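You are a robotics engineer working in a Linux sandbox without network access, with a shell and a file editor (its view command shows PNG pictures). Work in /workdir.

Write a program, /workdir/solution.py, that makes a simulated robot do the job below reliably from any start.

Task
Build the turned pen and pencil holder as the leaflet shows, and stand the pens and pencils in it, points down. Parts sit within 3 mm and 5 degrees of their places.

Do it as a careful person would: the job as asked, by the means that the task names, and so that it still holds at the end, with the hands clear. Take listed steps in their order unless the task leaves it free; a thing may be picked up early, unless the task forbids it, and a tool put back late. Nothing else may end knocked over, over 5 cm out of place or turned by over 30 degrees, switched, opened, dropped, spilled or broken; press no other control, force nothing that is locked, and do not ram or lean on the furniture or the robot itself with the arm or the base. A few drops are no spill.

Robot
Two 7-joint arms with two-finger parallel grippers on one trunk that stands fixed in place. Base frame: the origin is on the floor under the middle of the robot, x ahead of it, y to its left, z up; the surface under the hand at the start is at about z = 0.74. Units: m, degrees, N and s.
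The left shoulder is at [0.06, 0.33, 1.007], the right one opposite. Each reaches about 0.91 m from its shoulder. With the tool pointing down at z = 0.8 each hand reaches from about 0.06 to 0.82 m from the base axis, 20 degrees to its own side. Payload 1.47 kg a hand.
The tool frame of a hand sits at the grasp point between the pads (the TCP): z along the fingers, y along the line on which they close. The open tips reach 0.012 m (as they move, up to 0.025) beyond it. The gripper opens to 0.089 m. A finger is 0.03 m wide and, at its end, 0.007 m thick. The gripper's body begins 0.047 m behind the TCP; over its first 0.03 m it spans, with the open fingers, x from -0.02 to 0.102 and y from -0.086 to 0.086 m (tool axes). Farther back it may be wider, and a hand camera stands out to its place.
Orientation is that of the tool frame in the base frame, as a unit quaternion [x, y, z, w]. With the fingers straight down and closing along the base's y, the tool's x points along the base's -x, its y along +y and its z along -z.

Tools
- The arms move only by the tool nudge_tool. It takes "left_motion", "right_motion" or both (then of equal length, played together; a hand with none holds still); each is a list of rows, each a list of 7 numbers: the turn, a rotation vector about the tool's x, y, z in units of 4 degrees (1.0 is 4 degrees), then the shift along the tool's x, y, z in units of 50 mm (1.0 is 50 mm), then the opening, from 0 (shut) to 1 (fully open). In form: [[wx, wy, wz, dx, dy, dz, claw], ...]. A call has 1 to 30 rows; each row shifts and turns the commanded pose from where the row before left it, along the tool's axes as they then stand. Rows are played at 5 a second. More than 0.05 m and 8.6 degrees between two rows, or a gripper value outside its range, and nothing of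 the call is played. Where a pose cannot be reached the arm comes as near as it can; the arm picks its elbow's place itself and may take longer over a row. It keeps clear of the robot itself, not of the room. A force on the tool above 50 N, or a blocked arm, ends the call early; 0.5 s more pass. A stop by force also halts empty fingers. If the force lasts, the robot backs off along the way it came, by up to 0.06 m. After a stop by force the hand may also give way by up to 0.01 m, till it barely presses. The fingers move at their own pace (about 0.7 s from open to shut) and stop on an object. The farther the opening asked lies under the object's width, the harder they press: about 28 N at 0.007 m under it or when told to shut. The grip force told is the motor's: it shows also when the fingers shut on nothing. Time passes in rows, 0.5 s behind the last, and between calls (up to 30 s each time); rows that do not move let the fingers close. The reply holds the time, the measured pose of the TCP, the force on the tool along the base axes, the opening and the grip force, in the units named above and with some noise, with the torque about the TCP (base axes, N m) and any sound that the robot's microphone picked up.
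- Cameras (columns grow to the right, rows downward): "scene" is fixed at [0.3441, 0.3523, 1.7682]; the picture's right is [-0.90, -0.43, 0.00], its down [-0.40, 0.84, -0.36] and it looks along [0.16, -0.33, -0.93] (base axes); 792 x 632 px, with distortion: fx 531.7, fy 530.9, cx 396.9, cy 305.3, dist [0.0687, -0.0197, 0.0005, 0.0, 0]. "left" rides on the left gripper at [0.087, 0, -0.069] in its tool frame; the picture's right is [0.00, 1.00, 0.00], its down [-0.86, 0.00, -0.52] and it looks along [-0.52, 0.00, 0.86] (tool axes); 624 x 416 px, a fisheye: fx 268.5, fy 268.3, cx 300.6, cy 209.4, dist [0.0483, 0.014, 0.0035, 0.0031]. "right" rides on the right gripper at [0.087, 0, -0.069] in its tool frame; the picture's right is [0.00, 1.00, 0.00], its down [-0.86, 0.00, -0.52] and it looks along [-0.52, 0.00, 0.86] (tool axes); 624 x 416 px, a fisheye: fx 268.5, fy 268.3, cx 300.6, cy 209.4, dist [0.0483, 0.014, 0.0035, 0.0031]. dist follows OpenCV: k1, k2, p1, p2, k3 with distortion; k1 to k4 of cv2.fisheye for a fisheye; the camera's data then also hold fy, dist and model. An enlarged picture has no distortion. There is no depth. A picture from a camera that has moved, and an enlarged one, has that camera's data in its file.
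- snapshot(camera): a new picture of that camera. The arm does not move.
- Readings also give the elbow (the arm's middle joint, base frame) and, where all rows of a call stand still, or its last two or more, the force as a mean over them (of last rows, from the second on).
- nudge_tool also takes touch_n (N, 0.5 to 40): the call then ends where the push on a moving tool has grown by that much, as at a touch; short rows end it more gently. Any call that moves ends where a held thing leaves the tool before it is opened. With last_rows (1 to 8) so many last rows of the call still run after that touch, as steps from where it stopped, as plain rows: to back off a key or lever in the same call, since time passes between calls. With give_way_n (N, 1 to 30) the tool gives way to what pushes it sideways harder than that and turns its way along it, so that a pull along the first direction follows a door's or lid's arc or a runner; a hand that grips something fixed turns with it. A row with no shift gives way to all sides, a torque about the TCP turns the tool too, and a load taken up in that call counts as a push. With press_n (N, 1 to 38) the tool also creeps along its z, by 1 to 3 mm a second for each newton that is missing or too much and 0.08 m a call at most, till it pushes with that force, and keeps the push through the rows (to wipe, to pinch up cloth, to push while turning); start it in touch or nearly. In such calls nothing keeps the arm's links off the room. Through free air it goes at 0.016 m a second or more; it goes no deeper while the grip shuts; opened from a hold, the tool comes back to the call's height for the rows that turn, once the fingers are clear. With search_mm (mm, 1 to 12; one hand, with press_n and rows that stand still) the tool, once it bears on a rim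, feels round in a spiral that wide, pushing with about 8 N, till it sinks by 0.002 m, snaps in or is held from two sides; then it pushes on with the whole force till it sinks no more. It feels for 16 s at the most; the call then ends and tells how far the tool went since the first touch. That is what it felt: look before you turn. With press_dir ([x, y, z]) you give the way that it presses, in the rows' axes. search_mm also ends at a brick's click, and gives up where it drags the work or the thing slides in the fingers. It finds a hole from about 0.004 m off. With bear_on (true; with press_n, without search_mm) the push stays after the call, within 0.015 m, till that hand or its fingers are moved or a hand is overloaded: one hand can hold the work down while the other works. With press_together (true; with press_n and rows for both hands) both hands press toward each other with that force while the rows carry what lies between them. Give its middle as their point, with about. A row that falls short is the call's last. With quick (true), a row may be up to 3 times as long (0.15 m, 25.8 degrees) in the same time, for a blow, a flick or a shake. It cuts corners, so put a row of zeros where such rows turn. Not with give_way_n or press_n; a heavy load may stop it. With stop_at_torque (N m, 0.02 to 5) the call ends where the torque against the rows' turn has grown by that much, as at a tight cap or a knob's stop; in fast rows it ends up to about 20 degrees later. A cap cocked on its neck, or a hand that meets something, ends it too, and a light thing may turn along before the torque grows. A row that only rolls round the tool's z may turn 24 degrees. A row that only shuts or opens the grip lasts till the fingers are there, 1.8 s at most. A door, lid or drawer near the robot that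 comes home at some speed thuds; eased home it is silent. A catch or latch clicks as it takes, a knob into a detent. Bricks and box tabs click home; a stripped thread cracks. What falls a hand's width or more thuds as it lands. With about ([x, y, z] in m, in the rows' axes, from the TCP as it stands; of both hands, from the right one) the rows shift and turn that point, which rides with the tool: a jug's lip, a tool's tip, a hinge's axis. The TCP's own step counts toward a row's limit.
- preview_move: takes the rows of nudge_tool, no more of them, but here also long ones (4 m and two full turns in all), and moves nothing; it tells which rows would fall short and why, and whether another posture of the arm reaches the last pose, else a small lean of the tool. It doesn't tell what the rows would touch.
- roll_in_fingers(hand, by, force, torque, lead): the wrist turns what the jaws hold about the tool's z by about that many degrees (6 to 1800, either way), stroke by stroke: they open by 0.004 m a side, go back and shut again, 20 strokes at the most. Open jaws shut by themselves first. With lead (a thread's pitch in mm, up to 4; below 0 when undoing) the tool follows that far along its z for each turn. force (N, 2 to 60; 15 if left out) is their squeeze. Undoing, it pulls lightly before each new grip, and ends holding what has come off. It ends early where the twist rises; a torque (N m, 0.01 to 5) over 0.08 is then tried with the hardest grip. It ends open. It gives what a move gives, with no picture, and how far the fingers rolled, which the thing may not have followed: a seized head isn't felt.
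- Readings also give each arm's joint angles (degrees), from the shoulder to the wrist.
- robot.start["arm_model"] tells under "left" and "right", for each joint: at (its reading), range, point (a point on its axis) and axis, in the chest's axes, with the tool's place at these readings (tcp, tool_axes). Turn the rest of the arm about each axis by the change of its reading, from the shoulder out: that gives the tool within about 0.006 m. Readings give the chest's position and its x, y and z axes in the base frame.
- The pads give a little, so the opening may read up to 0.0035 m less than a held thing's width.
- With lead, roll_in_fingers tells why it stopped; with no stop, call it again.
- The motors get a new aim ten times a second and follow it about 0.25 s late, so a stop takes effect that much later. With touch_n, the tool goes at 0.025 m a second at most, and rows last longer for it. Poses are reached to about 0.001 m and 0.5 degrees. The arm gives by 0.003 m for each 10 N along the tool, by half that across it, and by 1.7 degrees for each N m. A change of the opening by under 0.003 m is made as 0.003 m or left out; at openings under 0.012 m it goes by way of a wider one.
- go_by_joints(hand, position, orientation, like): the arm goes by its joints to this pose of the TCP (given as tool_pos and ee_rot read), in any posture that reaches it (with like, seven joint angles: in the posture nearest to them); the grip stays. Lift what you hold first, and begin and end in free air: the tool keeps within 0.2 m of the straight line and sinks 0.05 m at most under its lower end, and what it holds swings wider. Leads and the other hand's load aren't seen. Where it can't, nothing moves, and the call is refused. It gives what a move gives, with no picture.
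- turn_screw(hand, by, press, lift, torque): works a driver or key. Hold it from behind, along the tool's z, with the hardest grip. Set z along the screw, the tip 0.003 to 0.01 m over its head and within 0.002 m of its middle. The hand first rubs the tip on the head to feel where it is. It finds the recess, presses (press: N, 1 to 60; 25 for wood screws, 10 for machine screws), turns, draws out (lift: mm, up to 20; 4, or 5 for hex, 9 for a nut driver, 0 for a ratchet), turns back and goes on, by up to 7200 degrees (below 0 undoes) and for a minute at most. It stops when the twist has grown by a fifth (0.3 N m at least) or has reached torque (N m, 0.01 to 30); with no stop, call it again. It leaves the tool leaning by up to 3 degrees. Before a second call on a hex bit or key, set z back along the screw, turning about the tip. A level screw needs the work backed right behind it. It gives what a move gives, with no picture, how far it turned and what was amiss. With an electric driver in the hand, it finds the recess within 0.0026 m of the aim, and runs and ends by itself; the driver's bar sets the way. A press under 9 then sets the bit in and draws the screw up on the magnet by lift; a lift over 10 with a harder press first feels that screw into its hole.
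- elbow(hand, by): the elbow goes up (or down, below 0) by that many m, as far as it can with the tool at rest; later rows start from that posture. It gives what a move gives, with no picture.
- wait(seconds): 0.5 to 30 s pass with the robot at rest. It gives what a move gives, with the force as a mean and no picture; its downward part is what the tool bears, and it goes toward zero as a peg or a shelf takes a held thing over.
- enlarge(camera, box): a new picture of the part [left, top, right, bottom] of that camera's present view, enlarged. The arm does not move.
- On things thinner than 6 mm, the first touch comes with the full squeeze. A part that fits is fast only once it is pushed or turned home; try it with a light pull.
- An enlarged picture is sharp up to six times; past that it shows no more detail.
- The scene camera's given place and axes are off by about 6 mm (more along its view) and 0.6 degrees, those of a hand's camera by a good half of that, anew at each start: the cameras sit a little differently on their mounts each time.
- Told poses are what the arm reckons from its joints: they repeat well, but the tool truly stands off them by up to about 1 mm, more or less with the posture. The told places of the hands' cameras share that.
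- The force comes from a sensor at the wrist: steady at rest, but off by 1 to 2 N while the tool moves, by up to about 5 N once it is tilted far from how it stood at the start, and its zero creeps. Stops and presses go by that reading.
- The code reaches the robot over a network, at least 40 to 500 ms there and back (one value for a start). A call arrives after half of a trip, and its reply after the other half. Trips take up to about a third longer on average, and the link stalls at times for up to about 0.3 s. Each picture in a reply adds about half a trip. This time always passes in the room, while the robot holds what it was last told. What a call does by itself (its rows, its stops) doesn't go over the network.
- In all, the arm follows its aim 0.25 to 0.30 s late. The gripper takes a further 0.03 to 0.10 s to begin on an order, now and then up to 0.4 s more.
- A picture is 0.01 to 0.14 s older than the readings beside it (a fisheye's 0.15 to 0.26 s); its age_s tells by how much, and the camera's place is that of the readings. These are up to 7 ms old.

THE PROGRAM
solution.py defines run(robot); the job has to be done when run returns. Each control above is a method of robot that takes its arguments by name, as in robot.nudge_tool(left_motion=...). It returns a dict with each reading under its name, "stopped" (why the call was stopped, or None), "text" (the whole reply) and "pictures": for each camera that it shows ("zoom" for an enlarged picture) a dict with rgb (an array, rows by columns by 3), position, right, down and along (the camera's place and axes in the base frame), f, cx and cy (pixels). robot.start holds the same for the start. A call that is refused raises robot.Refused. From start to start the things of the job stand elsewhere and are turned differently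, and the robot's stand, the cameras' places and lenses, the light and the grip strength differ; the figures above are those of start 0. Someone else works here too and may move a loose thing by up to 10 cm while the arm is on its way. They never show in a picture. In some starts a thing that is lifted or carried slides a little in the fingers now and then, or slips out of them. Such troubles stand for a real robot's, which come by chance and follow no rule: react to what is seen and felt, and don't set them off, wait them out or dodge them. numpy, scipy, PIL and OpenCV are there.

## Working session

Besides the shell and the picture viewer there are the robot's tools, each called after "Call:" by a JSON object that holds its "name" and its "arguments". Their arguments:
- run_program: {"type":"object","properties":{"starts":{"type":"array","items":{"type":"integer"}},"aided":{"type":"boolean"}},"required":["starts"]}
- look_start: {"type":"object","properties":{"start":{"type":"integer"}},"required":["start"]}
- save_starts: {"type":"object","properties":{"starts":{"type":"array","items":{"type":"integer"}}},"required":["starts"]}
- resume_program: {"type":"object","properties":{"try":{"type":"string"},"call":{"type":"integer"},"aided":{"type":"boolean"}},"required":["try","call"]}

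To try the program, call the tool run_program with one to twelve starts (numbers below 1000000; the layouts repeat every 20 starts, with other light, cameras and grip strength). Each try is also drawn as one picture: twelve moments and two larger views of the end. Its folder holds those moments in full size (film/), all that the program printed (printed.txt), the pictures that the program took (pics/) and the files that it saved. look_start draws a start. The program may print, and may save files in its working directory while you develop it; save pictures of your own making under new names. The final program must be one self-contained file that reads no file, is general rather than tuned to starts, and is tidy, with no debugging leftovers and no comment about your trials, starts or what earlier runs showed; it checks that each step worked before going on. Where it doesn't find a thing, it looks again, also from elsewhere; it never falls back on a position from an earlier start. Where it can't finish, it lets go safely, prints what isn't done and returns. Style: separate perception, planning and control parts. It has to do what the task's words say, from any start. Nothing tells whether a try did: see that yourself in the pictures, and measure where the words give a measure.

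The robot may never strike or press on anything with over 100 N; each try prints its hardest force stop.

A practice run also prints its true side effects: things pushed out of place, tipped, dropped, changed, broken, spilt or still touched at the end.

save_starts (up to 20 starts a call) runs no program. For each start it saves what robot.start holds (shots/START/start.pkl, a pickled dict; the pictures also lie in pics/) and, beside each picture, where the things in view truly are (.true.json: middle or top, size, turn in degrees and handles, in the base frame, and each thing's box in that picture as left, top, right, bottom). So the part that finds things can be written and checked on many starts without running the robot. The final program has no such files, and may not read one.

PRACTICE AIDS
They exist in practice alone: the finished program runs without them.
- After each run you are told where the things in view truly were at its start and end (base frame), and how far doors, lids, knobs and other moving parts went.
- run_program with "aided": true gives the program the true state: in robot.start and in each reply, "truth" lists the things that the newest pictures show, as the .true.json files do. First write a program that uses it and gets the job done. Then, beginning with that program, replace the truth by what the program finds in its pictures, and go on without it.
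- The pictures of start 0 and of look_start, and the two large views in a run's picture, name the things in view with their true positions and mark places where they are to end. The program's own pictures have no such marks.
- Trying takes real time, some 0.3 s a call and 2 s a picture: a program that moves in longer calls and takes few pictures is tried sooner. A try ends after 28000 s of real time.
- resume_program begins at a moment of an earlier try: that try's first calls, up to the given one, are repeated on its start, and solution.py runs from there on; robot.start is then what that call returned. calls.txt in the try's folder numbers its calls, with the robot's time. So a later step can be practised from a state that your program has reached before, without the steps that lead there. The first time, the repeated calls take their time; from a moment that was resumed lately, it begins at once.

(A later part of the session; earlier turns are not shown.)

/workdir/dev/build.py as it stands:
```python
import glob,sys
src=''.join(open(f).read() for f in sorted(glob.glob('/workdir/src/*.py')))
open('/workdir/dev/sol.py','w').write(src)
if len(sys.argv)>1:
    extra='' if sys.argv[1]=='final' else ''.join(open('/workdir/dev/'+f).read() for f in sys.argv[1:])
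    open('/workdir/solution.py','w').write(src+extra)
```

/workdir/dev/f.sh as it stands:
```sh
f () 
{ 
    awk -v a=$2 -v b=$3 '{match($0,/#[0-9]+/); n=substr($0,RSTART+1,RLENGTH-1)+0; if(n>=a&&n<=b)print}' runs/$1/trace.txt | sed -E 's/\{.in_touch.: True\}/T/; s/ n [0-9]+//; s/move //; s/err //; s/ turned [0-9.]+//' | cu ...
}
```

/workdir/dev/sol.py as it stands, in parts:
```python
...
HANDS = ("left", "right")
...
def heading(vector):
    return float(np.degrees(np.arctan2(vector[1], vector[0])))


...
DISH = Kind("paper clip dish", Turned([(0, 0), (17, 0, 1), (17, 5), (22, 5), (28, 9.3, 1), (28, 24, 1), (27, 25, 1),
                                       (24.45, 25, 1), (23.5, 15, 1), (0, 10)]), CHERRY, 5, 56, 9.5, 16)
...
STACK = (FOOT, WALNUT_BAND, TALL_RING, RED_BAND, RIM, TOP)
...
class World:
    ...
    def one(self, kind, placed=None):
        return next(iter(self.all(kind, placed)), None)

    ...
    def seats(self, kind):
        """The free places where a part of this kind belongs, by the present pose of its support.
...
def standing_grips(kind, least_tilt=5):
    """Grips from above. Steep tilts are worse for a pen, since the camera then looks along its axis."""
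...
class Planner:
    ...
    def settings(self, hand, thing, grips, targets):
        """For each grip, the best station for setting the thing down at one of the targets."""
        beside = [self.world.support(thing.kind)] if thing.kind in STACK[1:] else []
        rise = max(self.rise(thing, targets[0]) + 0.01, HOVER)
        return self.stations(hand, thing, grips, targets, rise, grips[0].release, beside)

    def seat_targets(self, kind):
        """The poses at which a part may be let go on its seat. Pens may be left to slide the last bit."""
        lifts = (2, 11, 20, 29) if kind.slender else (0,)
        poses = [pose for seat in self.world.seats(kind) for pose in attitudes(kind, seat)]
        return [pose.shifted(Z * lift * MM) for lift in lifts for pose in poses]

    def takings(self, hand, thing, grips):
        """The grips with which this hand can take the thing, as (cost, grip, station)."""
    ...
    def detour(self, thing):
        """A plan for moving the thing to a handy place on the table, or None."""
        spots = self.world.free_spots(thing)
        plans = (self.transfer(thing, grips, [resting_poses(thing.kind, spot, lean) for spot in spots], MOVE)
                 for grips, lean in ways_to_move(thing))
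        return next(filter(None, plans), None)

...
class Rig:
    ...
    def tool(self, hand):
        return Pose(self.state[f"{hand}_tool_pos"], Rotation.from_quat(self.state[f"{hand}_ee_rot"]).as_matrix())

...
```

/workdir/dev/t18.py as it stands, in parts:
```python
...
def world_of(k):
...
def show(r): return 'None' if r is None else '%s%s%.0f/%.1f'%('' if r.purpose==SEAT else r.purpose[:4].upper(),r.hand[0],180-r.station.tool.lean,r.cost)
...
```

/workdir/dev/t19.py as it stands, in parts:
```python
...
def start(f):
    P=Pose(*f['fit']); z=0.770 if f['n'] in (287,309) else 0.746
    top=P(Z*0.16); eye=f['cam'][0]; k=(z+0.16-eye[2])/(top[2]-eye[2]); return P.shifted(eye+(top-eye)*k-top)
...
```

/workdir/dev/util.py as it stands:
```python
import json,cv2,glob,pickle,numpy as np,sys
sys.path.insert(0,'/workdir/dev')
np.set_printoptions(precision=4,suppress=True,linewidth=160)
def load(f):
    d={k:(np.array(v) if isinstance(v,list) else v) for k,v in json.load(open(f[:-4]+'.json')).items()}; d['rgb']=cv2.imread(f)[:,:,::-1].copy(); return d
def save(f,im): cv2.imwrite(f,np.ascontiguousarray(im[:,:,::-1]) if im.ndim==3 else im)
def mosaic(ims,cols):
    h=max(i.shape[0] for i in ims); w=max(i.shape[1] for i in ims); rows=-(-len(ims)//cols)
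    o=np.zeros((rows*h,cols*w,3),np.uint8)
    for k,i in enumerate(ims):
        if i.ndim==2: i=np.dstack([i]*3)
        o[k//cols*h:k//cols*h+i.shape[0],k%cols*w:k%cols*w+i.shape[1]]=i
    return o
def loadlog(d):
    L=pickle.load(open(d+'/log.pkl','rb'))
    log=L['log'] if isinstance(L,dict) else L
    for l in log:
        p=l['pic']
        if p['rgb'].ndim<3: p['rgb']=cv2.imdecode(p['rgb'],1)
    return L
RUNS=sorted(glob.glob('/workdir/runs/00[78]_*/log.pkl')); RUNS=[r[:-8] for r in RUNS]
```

```bash
cd /workdir; . dev/f.sh; f 025_start66 248 281 | grep -E "swing|PLAN" | cut -c1-170; cat > dev/t45.py <<'E'
from t18 import *
k=int(sys.argv[1]); s=pickle.load(open(f'shots/{k}/start.pkl','rb')); w=world_of(k); P=Planner(s,w)
for kind in STACK: th=w.one(kind); th.pose,th.placed=w.seats(kind)[0],True
th=w.one(DISH); G=standing_grips(DISH); tilts=list(range(-20,60,5))
for h in HANDS:
    T={id(g):c for c,g,st in P.takings(h,th,G)}; S=P.settings(h,th,G,P.seat_targets(DISH))
    print(h,*['%d:%s/%s'%(t,'%.1f'%T[id(g)] if id(g) in T else '-','%.1f@%.0f'%(st.cost,heading(np.cross(Z,st.tool.R[:,1]))) if st else '-') for t,g,st in zip(tilts,G,S)])
d=P.detour(th); print(show(d))
E
for k in 6 4 19 16 18; do python3 dev/t45.py $k; done
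```

```text
#248 PLAN paper clip dish seat [0.381, 0.027, 0.753] lean 0 cost 6.52 left tilt 5 az -40 t=291
  #253 swing l 3 legs 4.3s top 0.940 to [0.382, 0.027, 0.822] [-0.36, 0.75, -0.44] 0.22  [38, 11, 5, 129, -1, 45, 4] off 3.52
  #270 swing l 9 legs 10.2s top 0.924 to [0.664, 0.105, 0.923] [0.03, -0.1, -0.38] 0.2  [19, 42, 0, 63, 4, 79, 52] off 0.54
#281 PLAN pen seat [0.485, -0.18, 0.818] lean 0 cost 0.64 left tilt 20 az -50 t=331
left -20:7.1/- -15:5.4/- -10:4.0/- -5:2.8/- 0:1.8/- 5:1.2/- 10:1.1/- 15:1.3/- 20:1.5/- 25:1.7/- 30:2.2/- 35:2.7/- 40:3.5/10.5@-107 45:4.5/- 50:6.0/- 55:7.4/6.7@-97
right -20:7.1/- -15:5.5/- -10:4.0/- -5:2.8/- 0:1.8/- 5:1.0/- 10:0.5/- 15:0.7/- 20:1.0/- 25:1.1/- 30:1.3/- 35:1.9/- 40:2.4/- 45:3.5/- 50:5.0/- 55:6.8/5.1@83
MOVEr10/0.5
left -20:10.0/- -15:7.6/- -10:5.2/- -5:3.9/- 0:2.9/- 5:2.2/- 10:1.6/- 15:1.3/- 20:1.2/- 25:1.7/- 30:2.4/- 35:2.9/- 40:3.7/- 45:3.9/- 50:5.2/- 55:6.8/-
right -20:7.1/4.5@-61 -15:5.5/3.9@-61 -10:4.2/3.6@-51 -5:3.6/2.3@-11 0:3.5/- 5:3.9/- 10:4.5/7.8@119 15:4.3/5.5@119 20:4.2/5.2@109 25:4.2/4.8@109 30:4.3/5.2@99 35:4.7/4.5@99 40:5.3/3.8@99 45:6.2/6.3@99 50:7.2/- 55:8.7/-
MOVEl15/1.3
left -20:12.2/0.2@-17 -15:10.2/0.2@-17 -10:8.1/0.2@-27 -5:5.1/0.7@-37 0:3.9/- 5:3.1/- 10:2.6/8.0@103 15:2.3/5.6@93 20:2.1/5.4@93 25:2.6/5.3@93 30:3.2/5.4@93 35:4.0/5.3@73 40:4.9/4.6@73 45:4.9/4.3@73 50:6.1/5.7@63 55:7.8/6.3@-137
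right -20:7.1/3.8@-37 -15:5.6/3.5@-37 -10:4.6/3.0@-27 -5:4.2/3.1@-27 0:4.3/- 5:4.9/- 10:5.5/4.2@103 15:5.2/1.8@93 20:5.0/1.7@93 25:4.8/1.5@93 30:4.8/1.7@93 35:5.1/1.6@93 40:5.6/1.4@93 45:6.5/1.1@83 50:7.5/2.9@113 55:9.0/4.0@123
MOVEl10/2.8
left -20:-/2.6@40 -15:-/1.7@30 -10:-/0.8@0 -5:-/0.7@-10 0:-/- 5:-/- 10:-/8.1@-150 15:-/5.7@-140 20:-/6.0@-140 25:-/5.6@-130 30:-/6.3@-120 35:-/5.3@-120 40:-/4.8@-120 45:-/4.7@-120 50:-/5.2@-120 55:-/4.9@-110
right -20:11.8/- -15:10.3/- -10:9.1/- -5:8.7/- 0:4.7/- 5:1.0/- 10:0.4/- 15:0.1/- 20:0.0/- 25:0.6/- 30:1.0/4.4@100 35:2.3/3.4@100 40:3.1/2.7@100 45:4.2/2.3@100 50:6.4/2.2@100 55:7.8/2.3@100
MOVEr15/0.5
left -20:13.6/1.4@-88 -15:11.7/0.4@-28 -10:10.1/0.2@-58 -5:8.2/0.8@-68 0:4.4/- 5:3.5/- 10:2.9/7.5@72 15:2.6/5.1@62 20:2.5/4.9@62 25:2.6/4.8@62 30:3.5/4.9@62 35:4.4/4.8@42 40:5.2/4.1@42 45:6.2/3.8@42 50:6.6/3.7@42 55:8.2/3.7@42
right -20:8.8/1.3@-18 -15:5.6/1.5@-18 -10:4.2/1.9@-28 -5:3.5/4.1@-58 0:3.3/- 5:3.6/- 10:4.2/3.3@72 15:4.0/1.2@62 20:4.0/1.1@62 25:4.0/1.2@62 30:4.2/1.2@62 35:4.6/1.4@62 40:5.2/1.3@62 45:6.1/1.4@62 50:7.1/1.5@52 55:8.6/1.8@62
MOVEl15/2.6
```

Call:
{"name": "run_program", "arguments": {"starts": [86,94,104,99,96,92], "aided": true}}

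```text
start 86: the program ran to its end; ended at 705 s after 545 calls; force stops 0; side effects: none; picture: runs/030_start86/film.png
truly, at the start (base frame, m): desk base middle [0.663, 0.146, 0.75], turned -7.0 degrees; cup foot middle [0.538, 0.31, 0.76], turned 44.0 degrees; walnut band middle [0.725, 0.489, 0.748], turned -151.0 degrees; tall maple ring middle [0.468, 0.141, 0.757], turned -80.0 degrees; red band middle [0.539, 0.45, 0.748], turned -54.0 degrees; grooved cup rim middle [0.695, 0.308, 0.751], turned 160.0 degrees; drilled top middle [0.694, -0.062, 0.76], turned 37.0 degrees; paper clip dish middle [0.381, 0.026, 0.752], turned -26.0 degrees; turned pen middle [0.485, -0.178, 0.819], turned 88.0 degrees; green pencil middle [0.524, -0.178, 0.826], turned 88.0 degrees; turned pen middle [0.564, -0.18, 0.819], turned 88.0 degrees; green pencil middle [0.604, -0.179, 0.826], turned 88.0 degrees; turned pen middle [0.644, -0.182, 0.819], turned 88.0 degrees; green pencil middle [0.684, -0.183, 0.826], turned 88.0 degrees; drying block middle [0.585, -0.18, 0.765], turned -92.0 degrees; star knob middle [0.515, -0.365, 0.752], turned 90.0 degrees
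truly, at the end (base frame, m): desk base middle [0.663, 0.146, 0.75], turned -7.0 degrees; cup foot middle [0.625, 0.151, 0.773], turned 28.0 degrees; walnut band middle [0.626, 0.151, 0.797], turned -178.0 degrees; tall maple ring middle [0.626, 0.151, 0.817], turned -87.0 degrees; red band middle [0.626, 0.151, 0.838], turned -81.0 degrees; grooved cup rim middle [0.625, 0.151, 0.852], turned 143.0 degrees; drilled top middle [0.625, 0.151, 0.869], turned 113.0 degrees; paper clip dish middle [0.716, 0.14, 0.767], turned -30.0 degrees; turned pen middle [0.646, 0.148, 0.842], turned 116.0 degrees; green pencil middle [0.637, 0.168, 0.85], turned 115.0 degrees; turned pen middle [0.613, 0.134, 0.842], turned 100.0 degrees; green pencil middle [0.633, 0.132, 0.85], turned 125.0 degrees; turned pen middle [0.617, 0.171, 0.842], turned 87.0 degrees; green pencil middle [0.604, 0.153, 0.85], turned 96.0 degrees; steel collar middle [0.515, -0.455, 0.745], turned 90.0 degrees; star knob middle [0.515, -0.365, 0.752], turned 90.0 degrees
The holder is built and the pens and pencils stand in it.

start 94: the program ran to its end; ended at 1365 s after 945 calls; force stops 0; side effects: none; picture: runs/030_start94/film.png
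truly, at the start (base frame, m): desk base middle [0.62, 0.15, 0.75], turned -90.0 degrees; cup foot middle [0.598, 0.37, 0.76], turned 178.0 degrees; walnut band middle [0.747, 0.547, 0.748], turned 36.0 degrees; tall maple ring middle [0.449, 0.174, 0.757], turned -143.0 degrees; red band middle [0.37, 0.335, 0.748], turned 98.0 degrees; grooved cup rim middle [0.727, 0.315, 0.751], turned 152.0 degrees; drilled top middle [0.764, 0.025, 0.76], turned 155.0 degrees; paper clip dish middle [0.889, -0.079, 0.752], turned 57.0 degrees; turned pen middle [0.565, -0.172, 0.819], turned 110.0 degrees; green pencil middle [0.601, -0.157, 0.826], turned 110.0 degrees; turned pen middle [0.638, -0.144, 0.819], turned 110.0 degrees; green pencil middle [0.676, -0.128, 0.826], turned 110.0 degrees; turned pen middle [0.714, -0.116, 0.819], turned 110.0 degrees; green pencil middle [0.751, -0.102, 0.826], turned 110.0 degrees; star knob middle [0.565, -0.315, 0.752], turned 90.0 degrees; drying block middle [0.658, -0.136, 0.765], turned -70.0 degrees
truly, at the end (base frame, m): desk base middle [0.62, 0.15, 0.75], turned -90.0 degrees; cup foot middle [0.62, 0.188, 0.773], turned 165.0 degrees; walnut band middle [0.62, 0.188, 0.797], turned 6.0 degrees; tall maple ring middle [0.62, 0.188, 0.817], turned -153.0 degrees; red band middle [0.62, 0.188, 0.838], turned 78.0 degrees; grooved cup rim middle [0.62, 0.188, 0.852], turned 139.0 degrees; drilled top middle [0.619, 0.187, 0.869], turned 149.0 degrees; paper clip dish middle [0.62, 0.098, 0.767], turned 117.0 degrees; turned pen middle [0.601, 0.199, 0.842], turned 140.0 degrees; green pencil middle [0.62, 0.209, 0.85], turned 177.0 degrees; turned pen middle [0.619, 0.167, 0.842], turned -27.0 degrees; green pencil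 middle [0.637, 0.176, 0.85], turned -3.0 degrees; turned pen middle [0.638, 0.197, 0.842], turned -30.0 degrees; green pencil middle [0.6, 0.177, 0.85], turned 75.0 degrees; steel collar middle [0.565, -0.405, 0.745], turned 90.0 degrees; star knob middle [0.565, -0.315, 0.752], turned 90.0 degrees
The holder is built and the pens and pencils stand in it.

start 104: the program ran to its end; ended at 684 s after 526 calls; force stops 0; side effects: none; picture: runs/030_start104/film.png
truly, at the start (base frame, m): desk base middle [0.649, -0.137, 0.75], turned -11.0 degrees; cup foot middle [0.383, 0.15, 0.76], turned 114.0 degrees; walnut band middle [0.658, 0.15, 0.748], turned -74.0 degrees; tall maple ring middle [0.508, 0.127, 0.757], turned 159.0 degrees; red band middle [0.589, 0.278, 0.748], turned -104.0 degrees; grooved cup rim middle [0.588, 0.001, 0.751], turned 74.0 degrees; drilled top middle [0.438, -0.056, 0.76], turned 24.0 degrees; paper clip dish middle [0.404, -0.208, 0.752], turned 41.0 degrees; turned pen middle [0.624, -0.294, 0.819], turned 69.0 degrees; green pencil middle [0.661, -0.307, 0.826], turned 69.0 degrees; turned pen middle [0.698, -0.321, 0.819], turned 69.0 degrees; green pencil middle [0.736, -0.334, 0.826], turned 69.0 degrees; turned pen middle [0.773, -0.35, 0.819], turned 69.0 degrees; green pencil middle [0.81, -0.364, 0.826], turned 69.0 degrees; star knob middle [0.515, -0.515, 0.752], turned 90.0 degrees
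truly, at the end (base frame, m): desk base middle [0.649, -0.137, 0.75], turned -11.0 degrees; cup foot middle [0.612, -0.129, 0.773], turned 74.0 degrees; walnut band middle [0.612, -0.129, 0.797], turned -85.0 degrees; tall maple ring middle [0.612, -0.13, 0.817], turned 128.0 degrees; red band middle [0.611, -0.13, 0.838], turned -115.0 degrees; grooved cup rim middle [0.611, -0.13, 0.852], turned 53.0 degrees; drilled top middle [0.611, -0.129, 0.869], turned -12.0 degrees; paper clip dish middle [0.699, -0.147, 0.767], turned -1.0 degrees; turned pen middle [0.596, -0.145, 0.842], turned 92.0 degrees; green pencil middle [0.618, -0.15, 0.85], turned 85.0 degrees; turned pen middle [0.631, -0.133, 0.842], turned 83.0 degrees; green pencil middle [0.625, -0.113, 0.85], turned 74.0 degrees; turned pen middle [0.604, -0.11, 0.842], turned 81.0 degrees; green pencil middle [0.59, -0.125, 0.85], turned 74.0 degrees; star knob middle [0.515, -0.515, 0.752], turned 90.0 degrees; steel collar middle [0.515, -0.605, 0.745], turned 90.0 degrees
The holder is built and the pens and pencils stand in it.

start 99: the program ran to its end; ended at 793 s after 545 calls; force stops 0; side effects: none; picture: runs/030_start99/film.png
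truly, at the start (base frame, m): desk base middle [0.517, 0.139, 0.75], turned -37.0 degrees; cup foot middle [0.724, 0.098, 0.76], turned 76.0 degrees; walnut band middle [0.725, 0.356, 0.748], turned 88.0 degrees; tall maple ring middle [0.434, 0.384, 0.757], turned 107.0 degrees; red band middle [0.593, 0.309, 0.748], turned 3.0 degrees; grooved cup rim middle [0.727, 0.241, 0.751], turned -21.0 degrees; drilled top middle [0.741, -0.298, 0.76], turned 11.0 degrees; paper clip dish middle [0.399, -0.246, 0.752], turned -125.0 degrees; turned pen middle [0.466, -0.106, 0.819], turned 80.0 degrees; green pencil middle [0.504, -0.111, 0.826], turned 80.0 degrees; turned pen middle [0.544, -0.119, 0.819], turned 80.0 degrees; green pencil middle [0.583, -0.125, 0.826], turned 80.0 degrees; turned pen middle [0.622, -0.133, 0.819], turned 80.0 degrees; green pencil middle [0.661, -0.14, 0.826], turned 80.0 degrees; drying block middle [0.564, -0.122, 0.765], turned -100.0 degrees; star knob middle [0.565, -0.415, 0.752], turned 90.0 degrees
truly, at the end (base frame, m): desk base middle [0.517, 0.139, 0.75], turned -37.0 degrees; cup foot middle [0.486, 0.162, 0.773], turned 73.0 degrees; walnut band middle [0.487, 0.162, 0.797], turned 71.0 degrees; tall maple ring middle [0.487, 0.162, 0.817], turned 71.0 degrees; red band middle [0.487, 0.162, 0.838], turned -22.0 degrees; grooved cup rim middle [0.488, 0.163, 0.852], turned -23.0 degrees; drilled top middle [0.487, 0.162, 0.869], turned 83.0 degrees; paper clip dish middle [0.559, 0.108, 0.767], turned -91.0 degrees; turned pen middle [0.504, 0.15, 0.842], turned 102.0 degrees; green pencil middle [0.485, 0.142, 0.85], turned 99.0 degrees; turned pen middle [0.468, 0.154, 0.842], turned 109.0 degrees; green pencil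 middle [0.47, 0.175, 0.85], turned 119.0 degrees; turned pen middle [0.49, 0.184, 0.842], turned 119.0 degrees; green pencil middle [0.507, 0.17, 0.85], turned 119.0 degrees; star knob middle [0.565, -0.415, 0.752], turned 90.0 degrees; steel collar middle [0.565, -0.505, 0.745], turned 90.0 degrees
The holder is built and the pens and pencils stand in it.

start 96: the program ran to its end; ended at 710 s after 522 calls; force stops 0; side effects: none; picture: runs/030_start96/film.png
truly, at the start (base frame, m): desk base middle [0.6, 0.114, 0.75], turned -10.0 degrees; cup foot middle [0.508, 0.286, 0.76], turned -130.0 degrees; walnut band middle [0.677, 0.452, 0.748], turned -170.0 degrees; tall maple ring middle [0.692, 0.287, 0.757], turned 165.0 degrees; red band middle [0.428, 0.414, 0.748], turned -90.0 degrees; grooved cup rim middle [0.776, 0.065, 0.751], turned 163.0 degrees; drilled top middle [0.758, -0.074, 0.76], turned -103.0 degrees; paper clip dish middle [0.762, -0.21, 0.752], turned 51.0 degrees; turned pen middle [0.455, -0.179, 0.819], turned 82.0 degrees; green pencil middle [0.494, -0.183, 0.826], turned 82.0 degrees; turned pen middle [0.534, -0.189, 0.819], turned 82.0 degrees; green pencil middle [0.574, -0.193, 0.826], turned 82.0 degrees; turned pen middle [0.613, -0.2, 0.819], turned 82.0 degrees; green pencil middle [0.652, -0.206, 0.826], turned 82.0 degrees; steel collar middle [0.565, -0.455, 0.745], turned 90.0 degrees; padauk segment middle [0.55, -0.82, 0.751], turned -1.0 degrees
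truly, at the end (base frame, m): desk base middle [0.6, 0.114, 0.75], turned -10.0 degrees; cup foot middle [0.563, 0.121, 0.773], turned -141.0 degrees; walnut band middle [0.563, 0.121, 0.797], turned 160.0 degrees; tall maple ring middle [0.563, 0.12, 0.817], turned 145.0 degrees; red band middle [0.562, 0.12, 0.838], turned -120.0 degrees; grooved cup rim middle [0.562, 0.121, 0.852], turned 162.0 degrees; drilled top middle [0.562, 0.121, 0.869], turned -131.0 degrees; paper clip dish middle [0.652, 0.105, 0.767], turned 112.0 degrees; turned pen middle [0.555, 0.141, 0.842], turned 120.0 degrees; green pencil middle [0.577, 0.137, 0.85], turned 114.0 degrees; turned pen middle [0.549, 0.105, 0.842], turned 123.0 degrees; green pencil middle [0.569, 0.102, 0.85], turned 83.0 degrees; turned pen middle [0.583, 0.117, 0.842], turned 93.0 degrees; green pencil middle [0.541, 0.126, 0.85], turned 94.0 degrees; steel collar middle [0.565, -0.455, 0.745], turned 90.0 degrees; star knob middle [0.565, -0.365, 0.752], turned 90.0 degrees
The holder is built and the pens and pencils stand in it.

start 92: the program ran to its end; ended at 854 s after 578 calls; force stops 0; side effects: none; picture: runs/030_start92/film.png
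truly, at the start (base frame, m): desk base middle [0.489, 0.002, 0.75], turned -8.0 degrees; cup foot middle [0.409, 0.22, 0.76], turned -13.0 degrees; walnut band middle [0.628, 0.337, 0.748], turned 74.0 degrees; tall maple ring middle [0.524, 0.145, 0.757], turned 97.0 degrees; red band middle [0.479, 0.396, 0.748], turned -88.0 degrees; grooved cup rim middle [0.666, 0.173, 0.751], turned 1.0 degrees; drilled top middle [0.69, -0.093, 0.76], turned -173.0 degrees; paper clip dish middle [0.404, -0.158, 0.752], turned -128.0 degrees; turned pen middle [0.528, -0.266, 0.819], turned 94.0 degrees; green pencil middle [0.566, -0.262, 0.826], turned 94.0 degrees; turned pen middle [0.606, -0.259, 0.819], turned 94.0 degrees; green pencil middle [0.646, -0.254, 0.826], turned 94.0 degrees; turned pen middle [0.686, -0.253, 0.819], turned 94.0 degrees; green pencil middle [0.726, -0.249, 0.826], turned 94.0 degrees; drying block middle [0.627, -0.257, 0.765], turned -86.0 degrees; star knob middle [0.515, -0.415, 0.752], turned 90.0 degrees
truly, at the end (base frame, m): desk base middle [0.489, 0.003, 0.75], turned -8.0 degrees; cup foot middle [0.451, 0.007, 0.773], turned -30.0 degrees; walnut band middle [0.451, 0.008, 0.797], turned 37.0 degrees; tall maple ring middle [0.451, 0.008, 0.817], turned 99.0 degrees; red band middle [0.451, 0.008, 0.838], turned -137.0 degrees; grooved cup rim middle [0.451, 0.008, 0.852], turned -27.0 degrees; drilled top middle [0.451, 0.007, 0.869], turned -127.0 degrees; paper clip dish middle [0.54, -0.005, 0.767], turned -96.0 degrees; turned pen middle [0.438, -0.009, 0.842], turned 120.0 degrees; green pencil middle [0.46, -0.013, 0.85], turned 88.0 degrees; turned pen middle [0.472, 0.005, 0.842], turned 100.0 degrees; green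 pencil middle [0.43, 0.01, 0.85], turned 96.0 degrees; turned pen middle [0.443, 0.027, 0.842], turned 99.0 degrees; green pencil middle [0.464, 0.024, 0.85], turned 96.0 degrees; star knob middle [0.515, -0.415, 0.752], turned 90.0 degrees; steel collar middle [0.515, -0.505, 0.745], turned 90.0 degrees
Setback: the cup foot isn't where it was expected.
The holder is built and the pens and pencils stand in it.
```

```bash
cd /workdir && python3 dev/build.py final && wc solution.py && awk 'length>120' solution.py | wc -l && grep -n -i -E "truth|open\(|pickle|trace|rec\b|imwrite|start [0-9]|trial|earlier run" solution.py; ls runs | tail -12
```

```text
  2003  12242 104403 solution.py
0
528:    trials = rng.uniform(-1, 1, (2500, 6)) * spread
529:    trials[0] = 0
534:        index = np.clip((trials @ motion.T + reach) / (bins[1] - bins[0]) + 0.5, 0, len(bins) - 1).astype(int)
535:        leaders = trials[np.argsort(-support[np.arange(len(motion)), index].mean(1))[:25]]
536:        trials = np.concatenate([leaders, np.repeat(leaders, 30, 0) + rng.normal(size=(750, 6)) * spread * share])
027_start91
027_start95
028_start84
028_start85
028_start88
029_start84
030_start104
030_start86
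030_start92
030_start94
030_start96
030_start99
```

```bash
cd /workdir && sed -n 1,520p solution.py
```

```text
"""Builds the turned pen and pencil holder and stands the pens and pencils in it.

The file has four parts: models of the things and of the hand, perception, planning and control.
Lengths are in metres and angles in degrees; sizes written with MM are in millimetres.
"""
import itertools
from collections import Counter
from contextlib import contextmanager, suppress
from dataclasses import dataclass, replace
from functools import cached_property

import cv2
import numpy as np
from scipy.spatial.transform import Rotation

MM = 0.001
X, Y, Z = np.eye(3)
HANDS = ("left", "right")


def other_hand(hand):
    return HANDS[hand == HANDS[0]]


def turn(axis, degrees):
    return Rotation.from_rotvec(np.radians(degrees) * np.asarray(axis, float)).as_matrix()


def unit(vectors):
    return vectors / (np.linalg.norm(vectors, axis=-1, keepdims=True) + 1e-12)


def heading(vector):
    return float(np.degrees(np.arctan2(vector[1], vector[0])))


def wrap(degrees, period=360.0):
    return (degrees + period / 2) % period - period / 2


def level_distance(a, b):
    return float(np.hypot(a[0] - b[0], a[1] - b[1]))


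def drawn(point, goal, most):
    """The point, moved level toward the goal by no more than this distance."""
    return point + unit((goal - point) * (1, 1, 0)) * min(level_distance(point, goal), most)


class Pose:
    """A rigid transform: calling it carries points from its own frame into the outer one."""

    def __init__(self, p=(0, 0, 0), R=None):
        self.p = np.array(p, float)
        self.R = np.eye(3) if R is None else np.array(R, float)

    def __call__(self, points):
        return np.asarray(points) @ self.R.T + self.p

    def __matmul__(self, other):
        return Pose(self(other.p), self.R @ other.R)

    def inverse(self):
        return Pose(-self.R.T @ self.p, self.R.T)

    def shifted(self, shift):
        return Pose(self.p + shift, self.R)

    def toward(self, other, share):
        twist = Rotation.from_matrix(self.R.T @ other.R).as_rotvec()
        return Pose(self.p + share * (other.p - self.p), self.R @ Rotation.from_rotvec(share * twist).as_matrix())

    def angle_to(self, other):
        return float(np.degrees(Rotation.from_matrix(self.R.T @ other.R).magnitude()))

    def aimed(self, axis):
        """This pose, swung the shortest way so that its z lies along the axis."""
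        swing = np.cross(self.R[:, 2], axis)
        angle = np.degrees(np.arctan2(np.linalg.norm(swing), self.R[:, 2] @ axis))
        return Pose(self.p, turn(unit(swing), angle) @ self.R)

    @property
    def yaw(self):
        return heading(self.R[:, 0])

    @property
    def lean(self):
        return float(np.degrees(np.arccos(np.clip(self.R[2, 2], -1, 1))))


def upright(position, yaw=0.0):
    return Pose(position, turn(Z, yaw))


def tipped(shape, middle, azimuth, lean):
    """The pose of a shape with its middle at this place, leaning so that its underside faces the azimuth."""
    rotation = turn(Z, azimuth) @ turn(Y, -lean)
    return Pose(middle - rotation @ shape.middle * MM, rotation)


# ======================================================================================================================
# Models. Every shape has its origin in the middle of its underside and z along its axis.
# ======================================================================================================================

TABLE = 0.74


def circle(radius, height, centre=(0, 0), count=None):
    """Points and tangents of a level circle."""
    angles = np.linspace(0, 2 * np.pi, count or int(12 + 1.6 * radius), endpoint=False) + radius + height
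    outward = np.stack([np.cos(angles), np.sin(angles), 0 * angles], 1)
    return np.array([*centre, height]) + radius * outward, np.cross(Z, outward)


def segment(start, end, count):
    """Points and tangents of a straight line, its ends left out."""
    points = np.linspace(start, end, count + 2)[1:-1]
    return points, np.tile(unit(np.subtract(end, start)), (count, 1))


def lattice(low, high, pitch):
    """Points that fill a box."""
    axes = [np.linspace(a, b, int(np.ceil((b - a) / pitch)) + 1) for a, b in zip(low, high)]
    return np.stack(np.meshgrid(*axes), -1).reshape(-1, len(axes))


class Shape:
    """A solid, described in millimetres by contains() and curves(), and bounded by a sphere."""
    middle, extent = np.zeros(3), 0.0

    @cached_property
    def outline(self):
        """Points whose hull holds the solid."""
        points = np.concatenate([points for points, _ in self.curves(Z)])
        return np.r_[points, points * [1, 1, 0]]

    def hides(self, pose, points, eye):
        """Which of the points lie behind this solid as seen from the eye."""
        local = pose.inverse()
        start = local(points) / MM
        way = unit(local(eye) / MM - start)
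        nearest = ((self.middle - start) * way).sum(1)
        half_chord = np.sqrt(np.maximum(self.extent ** 2 - ((self.middle - start) ** 2).sum(1) + nearest ** 2, 0))
        enter, leave = np.maximum(nearest - half_chord, 0.6), nearest + half_chord
        hit = leave > enter
        along = enter[hit, None] + (leave - enter)[hit, None] * np.linspace(0, 1, 70) ** 1.4
        hit[hit] = self.contains(start[hit, None] + along[..., None] * way[hit, None]).any(1)
        return hit

    def edges(self, pose, eye, blockers=()):
        """The points and tangents of the edges that can be seen from the eye."""
        points, tangents = map(np.concatenate, zip(*self.curves(pose.inverse()(eye) / MM)))
        points, tangents = pose(points * MM), tangents @ pose.R.T
        for shape, place in [(self, pose), *blockers]:
            seen = ~shape.hides(place, points, eye)
            points, tangents = points[seen], tangents[seen]
        return points, tangents


class Turned(Shape):
    """A solid of revolution. The profile lists (radius, height) and a third entry where a crease shows."""
    CELLS_PER_MM = 5

    def __init__(self, profile):
        self.profile = np.array([corner[:2] for corner in profile], float)
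        self.creases = [corner[:2] for corner in profile if len(corner) > 2]
        self.radius, self.height = self.profile.max(0)
        self.middle, self.extent = Z * self.height / 2, np.hypot(self.radius, self.height / 2)
        self.section = np.zeros([int(size + 3) * self.CELLS_PER_MM for size in (self.height, self.radius)], np.uint8)
        cv2.fillPoly(self.section, [np.round((self.profile + [0, 1]) * self.CELLS_PER_MM).astype(np.int32)], 1)
        self.section = cv2.erode(self.section, np.ones((3, 3), np.uint8))

    @cached_property
    def body(self):
        """A few points spread through the solid: along the axis of a thin one, else round its outer part."""
        if self.radius < 10:
            return np.linspace(0.1, 0.9, 12)[:, None] * Z * self.height
        cloud = lattice((-self.radius, -self.radius, 2), (self.radius, self.radius, self.height - 2), 3)
        cloud = cloud[self.contains(cloud) & (np.hypot(cloud[:, 0], cloud[:, 1]) > 0.7 * self.radius)]
        return cloud[np.argsort(np.arctan2(cloud[:, 1], cloud[:, 0]))][::len(cloud) // 36]

    def contains(self, points):
        cells = np.stack([points[..., 2] + 1, np.hypot(points[..., 0], points[..., 1])], -1) * self.CELLS_PER_MM
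        cells = np.clip(cells + 0.5, 0, np.array(self.section.shape) - 1).astype(int)
        return self.section[cells[..., 0], cells[..., 1]] > 0

    def curves(self, eye):
        curves = [circle(*crease) for crease in self.creases]
        for low, high in zip(self.profile, self.profile[1:]):
            widening, rise = high - low
            if rise < 2.5:
                continue
            cosine = (low[0] + widening / rise * (eye[2] - low[1])) / max(np.hypot(eye[0], eye[1]), 1e-6)
            for side in (1, -1) if abs(cosine) < 0.95 else ():
                plane = np.array([turn(Z, heading(eye) + side * np.degrees(np.arccos(cosine))) @ X, Z])
                curves.append(segment(low @ plane, high @ plane, int(rise / (3 if self.radius > 10 else 6)) + 1))
        return curves

    def depth(self, pose):
        """How far the solid reaches below its origin at this pose."""
        return (self.profile @ [np.sin(np.radians(pose.lean)), -pose.R[2, 2]]).max() * MM

    def spheres(self):
        """Points with radii (in the fourth column) that stand for the solid when clearance is reckoned."""
        if self.radius < 10:
            return np.array([[0, 0, z, self.radius] for z in np.linspace(0, self.height - self.radius / 2, 28)])
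        rings = [circle(self.radius, z, count=36)[0] for z in np.linspace(5, self.height, int(self.height / 9) + 1)]
        return np.pad(np.concatenate(rings), ((0, 0), (0, 1)))


class DrilledTop(Turned):
    """The top with its knob and six holes; a big hole lies on its x axis."""
    FACE, CHAMFER, BIG, SMALL, PITCH_RADIUS = 22.0, 1.2, 6.05, 4.45, 21.2

    def __init__(self):
        super().__init__([(0, 0), (30.5, 0, 1), (30.5, 14), (38.45, 14, 1), (38.45, 16.8, 1), (35.2, 21.2), (30, 22),
                          (6.2, 22, 1), (7.5, 26.4), (7.5, 35.5, 1), (5, 39, 1), (0, 39)])
        self.holes = [((turn(Z, 60 * k) @ X)[:2] * self.PITCH_RADIUS, self.SMALL if k % 2 else self.BIG)
                      for k in range(6)]

    def contains(self, points):
        solid = super().contains(points)
        flare = np.clip(points[..., 2] - self.FACE + self.CHAMFER, 0, self.CHAMFER) + 0.3
        for centre, radius in self.holes:
            solid &= np.linalg.norm(points[..., :2] - centre, axis=-1) > radius + flare
        return solid

    def curves(self, eye):
        mouth = [(self.CHAMFER, self.FACE), (0, self.FACE - self.CHAMFER), (0, 0)]
        return super().curves(eye) + [circle(r + wider, z, centre) for centre, r in self.holes for wider, z in mouth]

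    def spheres(self):
        disc = np.concatenate([circle(r, z, count=int(r))[0] for r, z in [(38.5, 14), (38.5, 18), (33, 22), (14, 22)]])
        return np.concatenate([np.pad(disc, ((0, 0), (0, 1))), [[0, 0, z, 7.5] for z in (26, 29, 32.5)]])


class DeskBase(Shape):
    """The rounded board; its x axis runs from the big recess to the small one."""
    HALF, CORNER, CHAMFER, FLOOR = np.array([95.0, 55.0]), 45.4, 3.0, 13.0
    BIG, SMALL = (-38.0, 25.45), (52.0, 17.4)
    radius, height, middle, extent = 95.0, 20.0, Z * 10, 98.0

    def contains(self, points):
        beyond = np.linalg.norm(np.maximum(np.abs(points[..., :2]) - self.HALF + self.CORNER, 0), axis=-1)
        z = points[..., 2]
        solid = (z < self.height - 0.2) & (beyond < self.CORNER - 0.3 - np.maximum(z - self.height + self.CHAMFER, 0))
        for x, radius in (self.BIG, self.SMALL):
            wall = radius + 0.3 + np.maximum(z - self.height + 1.55, 0)
            solid &= (z < self.FLOOR - 0.3) | (np.hypot(points[..., 0] - x, points[..., 1]) > wall)
        return solid

    def contour(self, inset, height):
        long, short = self.HALF - self.CORNER
        angles = np.radians(np.r_[0, np.linspace(0, 90, 14), [90] * 9])
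        outward = np.stack([np.cos(angles), np.sin(angles), 0 * angles], 1)
        spine = np.c_[np.r_[[1] * 15, np.linspace(0.9, 0.05, 9)] * long, np.r_[1 / 3, [1] * 23] * short, 0 * angles]
        quarters = [np.array([sx, sy, 1]) for sx in (1, -1) for sy in (1, -1)]
        points = np.concatenate([(spine + outward * (self.CORNER - inset) + Z * height) * q for q in quarters])
        return points, np.concatenate([np.cross(Z, outward * q) for q in quarters])

    def curves(self, eye):
        mouth = [(1.55, self.height), (0, self.height - 1.6), (0, self.FLOOR)]
        recesses = [circle(r + wider, z, (x, 0)) for x, r in (self.BIG, self.SMALL) for wider, z in mouth]
        return recesses + [self.contour(self.CHAMFER, self.height), self.contour(0, self.height - self.CHAMFER)]

    def spheres(self):
        contours = [self.contour(inset, self.height)[0][::step] for inset, step in [(0, 1), (20, 3), (40, 6)]]
        return np.pad(np.concatenate(contours), ((0, 0), (0, 1)))


class Rack(Shape):
    """The block in which the pens and pencils stand in a row along its x axis."""
    HALF, FLOOR, HOLES = np.array([125.0, 28.0, 25.0]), 6.0, range(-100, 101, 40)
    radius, height, middle, extent = 128.0, 50.0, Z * 25, 131.0

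    def contains(self, points):
        return (np.abs(points - self.middle) < self.HALF - 0.3).all(-1)

    def curves(self, eye):
        corners = np.array([(1, 1, 0), (-1, 1, 0), (-1, -1, 0), (1, -1, 0), (1, 1, 0)]) * self.HALF
        return [segment(a + Z * z, b + Z * z, int(np.linalg.norm(a - b) / 6))
                for a, b in zip(corners, corners[1:]) for z in (0, self.height)]

    def spheres(self):
        return np.pad(lattice(self.middle - self.HALF * [1, 1, 0], self.middle + self.HALF, 14), ((0, 0), (0, 1)))


class Leaflet(Shape):
    """A sheet that leans back on its stand; its lower edge runs along y."""
    HALF_WIDTH, SLOPE = 210.0, np.tan(np.radians(27))
    radius, height, middle, extent = 210.0, 265.0, np.zeros(3), 0.0

    def contains(self, points):
        return np.zeros(points.shape[:-1], bool)

    @property
    def outline(self):
        return self.at(*lattice((-self.HALF_WIDTH, 25), (self.HALF_WIDTH, self.height), 40).T)

    def at(self, y, z):
        return np.stack(np.broadcast_arrays(z * self.SLOPE, y, z), -1)

    def curves(self, eye):
        half = self.HALF_WIDTH
        return [segment(self.at(-half, 1), self.at(half, 1), 60),
                *(segment(self.at(y, 0), self.at(y, 150), 25) for y in (half, -half))]

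    def spheres(self):
        sheet = self.at(*lattice((-self.HALF_WIDTH, 0), (self.HALF_WIDTH, self.height), 18).T)
        return np.pad(np.concatenate([sheet, sheet[::3] + X * 60]), ((0, 0), (0, 1)), constant_values=4)


class Gripper(Shape):
    """The hand at one opening, as boxes in the tool frame."""
    FULL_OPENING, HALF_PAD, BERTH = 89.0, 16.0, 12.0
    middle, extent = np.array([0.0, 0.0, -20.0]), 85.0

    def __init__(self, opening):
        self.half, self.tip = opening / 2, self.tip_at(opening)
        half, tip = self.half, self.tip
        knuckle_y = np.interp(opening, (0, 27, 53, 89), (53, 66, 77, 88))
        knuckle_z = np.interp(opening, (0, 27, 53, 89), (-40, -47, -55, -72))
        finger = [(16, half, half + 7, tip - 40, tip), (8, half + 7, half + 14, tip - 45, tip - 10),
                  (12, half + 4, half + 22, tip - 56, tip - 39), (12, 0, half + 38, tip - 72, tip - 58),
                  (12, 0, knuckle_y, -110, knuckle_z)]
        boxes = [((-x, side * y0, z0), (x, side * y1, z1)) for x, y0, y1, z0, z1 in finger for side in (1, -1)]
        boxes += [((-26, -54, -75), (26, 54, -47)), ((-38, -54, -155), (38, 54, -75)),
                  ((-38, -38, -280), (38, 38, -155)), ((-58, -25, -120), (-30, 25, -82)),
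                  ((75, -15, -102), (112, 15, -64)), ((36, -15, -135), (100, 15, -95))]
        boxes = np.array(boxes, float)
        self.centres, self.halves = boxes.mean(1), np.abs(boxes[:, 1] - boxes[:, 0]) / 2
        signs = np.array(list(itertools.product((1, -1), repeat=3)))
        self.corners = self.centres[:, None] + self.halves[:, None] * signs

    @staticmethod
    def tip_at(opening):
        """How far the finger tips reach beyond the TCP; they swing on links 55 mm long."""
        return np.sqrt(55 ** 2 - (opening / 2 - 9) ** 2) - 30.04

    def distance(self, points):
        outside = np.abs(points[..., None, :] - self.centres) - self.halves
        return (np.linalg.norm(np.maximum(outside, 0), axis=-1) + np.minimum(outside.max(-1), 0)).min(-1)

    def contains(self, points):
        return (np.abs(points[..., None, :] - self.centres[:6]) < self.halves[:6] + 0.6).all(-1).any(-1)

    def spheres(self):
        boxes = [lattice(centre - half, centre + half, 20) for centre, half in zip(self.centres, self.halves)]
        return np.pad(np.concatenate(boxes), ((0, 0), (0, 1)), constant_values=self.BERTH)

    def silhouette(self):
        """The fingers' outline as the hand camera sees it: points, tangents and the side on which it is bright."""
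        lines = [((15.41, 2, -1.55), (15.41, 7, -1.55), 6, 1), ((15.79, 7.04, -0.5), (16.02, 7.09, -12), 10, 1),
                 ((14, 0.1, -1.09), (-12, 0.1, -1.09), 14, -1), ((-14.45, 0.08, -4), (-14.45, 0.08, -33), 16, -1),
                 ((7.84, 14.05, -12), (7.96, 14.07, -33), 14, 1), ((6.84, 9.5, -10.05), (6.77, 13, -10.12), 5, 1)]
        root, pieces = np.array([0, self.half, self.tip]), []
        for (start, end, count, bright), side in itertools.product(lines, (1, -1)):
            points, tangents = segment((root + start) * [1, side, 1], (root + end) * [1, side, 1], count)
            pieces.append((points * MM, tangents, np.full(count, bright * side)))
        return tuple(map(np.concatenate, zip(*pieces)))


@dataclass(frozen=True)
class Material:
    """A colour relative to the table's: its hue, its least saturation and the range of its brightness."""
    hue: float
    hue_width: float
    saturation: float
    brightness: tuple
    blur: float = 0.2   # of the ends of that range


MAPLE = Material(-65, 13, 0.12, (-0.7, 1.0))
WALNUT = Material(-33, 14, 0.08, (-1.4, -0.2))
CHERRY = Material(-36, 10, 0.24, (-0.9, 0.3))
PADAUK = Material(-8, 12, 0.25, (-1.2, 0.3))
PURPLE = Material(40, 25, 0.25, (-1.4, 0.2))
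GREEN = Material(-140, 28, 0.25, (-1.4, 0.2))
PAPER = Material(0, np.inf, -0.2, (0.1, 2.0), 1.0)


@dataclass(frozen=True, eq=False)
class Kind:
    """A sort of part, and how it is held (millimetres)."""
    name: str
    shape: Shape
    material: Material
    shoulder: float = 0.0      # height of the face that comes to rest on the part below
    width: float = 0.0         # across the place where it is gripped when it stands
    grip_height: float = 0.0   # of the pads' lowest corner, then
    girth: float = 0.0         # height of the place where it is gripped when it has fallen over
    period: float = 0.0        # it looks the same after this turn about its axis; 0 if after any

    @property
    def slender(self):
        return self.shape.radius < 10


def rebate(height):
    return [(40, height - 0.5, 1), (39.4, height), (36.6, height, 1), (35.35, height - 1.15, 1),
            (35.35, height - 5.4, 1), (31, height - 5.4, 1)]


SPIGOT = [(31, 0, 1), (34.7, 0, 1), (34.7, 5), (39.4, 5), (40, 5.6, 1)]
BASE = Kind("desk base", DeskBase(), WALNUT, period=360)
FOOT = Kind("cup foot", Turned([(0, 0), (25, 0, 1), (25, 7), (35.8, 7), (38.3, 8.8, 1), (39.5, 15), (38, 21), (40, 27),
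                                *rebate(41), (30.9, 19.9, 1), (29.2, 17), (0, 17)]), MAPLE, 7, 80, 25, 30)
WALNUT_BAND = Kind("walnut band", Turned(SPIGOT + rebate(16)), WALNUT, 5, 80, 5.5, 10)
TALL_RING = Kind("tall maple ring", Turned(SPIGOT + rebate(35)), MAPLE, 5, 80, 18, 20)
RED_BAND = Kind("red band", Turned(SPIGOT + rebate(16)), PADAUK, 5, 80, 5.5, 10)
RIM = Kind("grooved cup rim", Turned(SPIGOT + [(40, 22.5, 1), (39.4, 23), (32.5, 23, 1), (31, 21.65, 1)]),
           MAPLE, 5, 80, 7, 14)
TOP = Kind("drilled top", DrilledTop(), WALNUT, 13.5, 15, 23.5, 15, period=120)
DISH = Kind("paper clip dish", Turned([(0, 0), (17, 0, 1), (17, 5), (22, 5), (28, 9.3, 1), (28, 24, 1), (27, 25, 1),
                                       (24.45, 25, 1), (23.5, 15, 1), (0, 10)]), CHERRY, 5, 56, 9.5, 16)
PEN = Kind("pen", Turned([(0, 0), (0.5, 0), (3.9, 16, 1), (5, 30, 1), (5.3, 45), (5.3, 74.5, 1), (5.3, 79, 1),
                          (5.3, 125), (4.8, 140, 1), (4.4, 143, 1), (2.1, 145, 1), (0, 145)]),
           PURPLE, 0, 10.7, 122, 132)
PENCIL = Kind("pencil", Turned([(0, 0), (0.3, 0), (3.88, 20, 1), (3.88, 148, 1), (3.88, 158.2, 1), (3.03, 160, 1),
                                (0, 160)]), GREEN, 0, 7.5, 139, 144)
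STACK = (FOOT, WALNUT_BAND, TALL_RING, RED_BAND, RIM, TOP)
STEPS = (*STACK, DISH, PEN, PEN, PEN, PENCIL, PENCIL, PENCIL)

CUP_FLOOR = 17.0   # over the foot's underside
HOLDER_DEPTH = sum(k.shape.height - k.shoulder for k in STACK[1:-1]) + FOOT.shape.height - CUP_FLOOR
HOLDER_DEPTH += DrilledTop.FACE - TOP.shoulder
RACK = Kind("rack", Rack(), MAPLE, period=180)
LEAFLET = Kind("leaflet", Leaflet(), PAPER, period=360)
HAND = Kind("other hand", Gripper(20), None)


# ======================================================================================================================
# Perception
# ======================================================================================================================

def sample(image, pixels):
    """The image's values at these places, interpolated."""
    flat = np.asarray(pixels, np.float32).reshape(-1, 2)
    padded = np.pad(flat, ((0, -len(flat) % 256 + 256), (0, 0))).reshape(-1, 256, 2)
    values = cv2.remap(image, padded, None, cv2.INTER_LINEAR, borderMode=cv2.BORDER_REPLICATE)
    return values.reshape(-1, *image.shape[2:])[:len(flat)].reshape(pixels.shape[:-1] + image.shape[2:])


def camera_pose(picture):
    axes = np.array([picture["right"], picture["down"], picture["along"]], float).T
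    return Pose(picture["position"], Rotation.from_matrix(axes).as_matrix())


class Lens:
    """A hand camera's fisheye, or the plain perspective of an enlarged picture."""

    def __init__(self, picture):
        self.focal = np.array([picture["f"], picture.get("fy", picture["f"])], float)
        self.centre = np.array([picture["cx"], picture["cy"]], float)
        self.size = np.array(np.shape(picture["rgb"])[1::-1])
        self.fisheye = [*picture["dist"][::-1], 1] if picture.get("model") == "fisheye" else None

    def project(self, points):
        across, depth = points[..., :2], points[..., 2:]
        if self.fisheye is None:
            return across / np.maximum(depth, MM) * self.focal + self.centre
        angle = np.arctan2(np.linalg.norm(across, axis=-1, keepdims=True), depth)
        return unit(across) * angle * np.polyval(self.fisheye, angle ** 2) * self.focal + self.centre


class View:
    """A picture, the camera's pose, and the solids known to stand in the way."""

    def __init__(self, picture, pose, blockers=()):
        self.lens, self.pose, self.blockers = Lens(picture), pose, list(blockers)
        self.rgb = cv2.GaussianBlur(np.asarray(picture["rgb"], np.float32), (0, 0), 0.7)

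    def change_frame(self, frame):
        """From now on the view takes and gives places in this frame."""
        self.pose = frame.inverse() @ self.pose
        self.blockers = [(shape, frame.inverse() @ pose) for shape, pose in self.blockers]

    def project(self, points):
        return self.lens.project(self.pose.inverse()(points))

    def shows(self, pixels):
        return ((pixels > 4) & (pixels < self.lens.size - 5)).all(-1)

    def pixels_per_mm(self, point):
        return self.lens.focal[0] * MM / np.linalg.norm(point - self.pose.p)


# ---- Fitting a model's edges to the edges in pictures ----------------------------------------------------------------

@dataclass
class Fit:
    pose: Pose
    quality: float   # share of the model's edges that the pictures bear out, weighted by contrast
    count: int       # of the edge points in view


def edge_candidates(view, points, tangents, bright_side, pivot, reach):
    """For each model point, the strongest edges across it within reach (mm).

    Returns how the point moves across its edge with the six motions of the model (mm per m or radian),
    the edges' offsets (mm), their weights and the size of a pixel (mm)."""
    pixels = view.project(points)
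    shown = view.shows(pixels)
    points, tangents, bright_side, pixels = points[shown], tangents[shown], bright_side[shown], pixels[shown]
    scale = view.pixels_per_mm(points.mean(0) if len(points) else pivot)
    along = unit(view.project(points + 1e-4 * tangents) - pixels)
    across = np.stack([along[:, 1], -along[:, 0]], 1)
    steps = np.arange(-1, 2) if not len(points) else np.arange(-int(reach * scale) - 6, int(reach * scale) + 7)
    strip = (pixels[:, None, None] + steps[:, None, None] * across[:, None, None]
             + np.linspace(-3, 3, 5)[:, None] * along[:, None, None])
    colours = sample(view.rgb, strip).mean(2)
    change = colours[:, 2:] - colours[:, :-2]
    slope = np.linalg.norm(change, axis=2)
    before, at, after = slope[:, :-2], slope[:, 1:-1], slope[:, 2:]
    wanted = (at >= before) & (at > after) & (change[:, 1:-1].sum(2) * bright_side[:, None] >= 0)
    contrast = np.where(wanted, at / (np.linalg.norm(colours[:, 2:-2], axis=2) + 30), 0)
    offsets = steps[2:-2] + np.clip((before - after) / np.minimum(2 * (before - 2 * at + after), -1e-6), -1, 1)
    best = np.argsort(-contrast, 1)[:, :8]
    contrast, offsets = np.take_along_axis(contrast, best, 1), np.take_along_axis(offsets, best, 1)
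    shift = np.stack([((view.project(points + 1e-4 * axis) - pixels) * across).sum(1) / 1e-4 for axis in (X, Y, Z)], 1)
```

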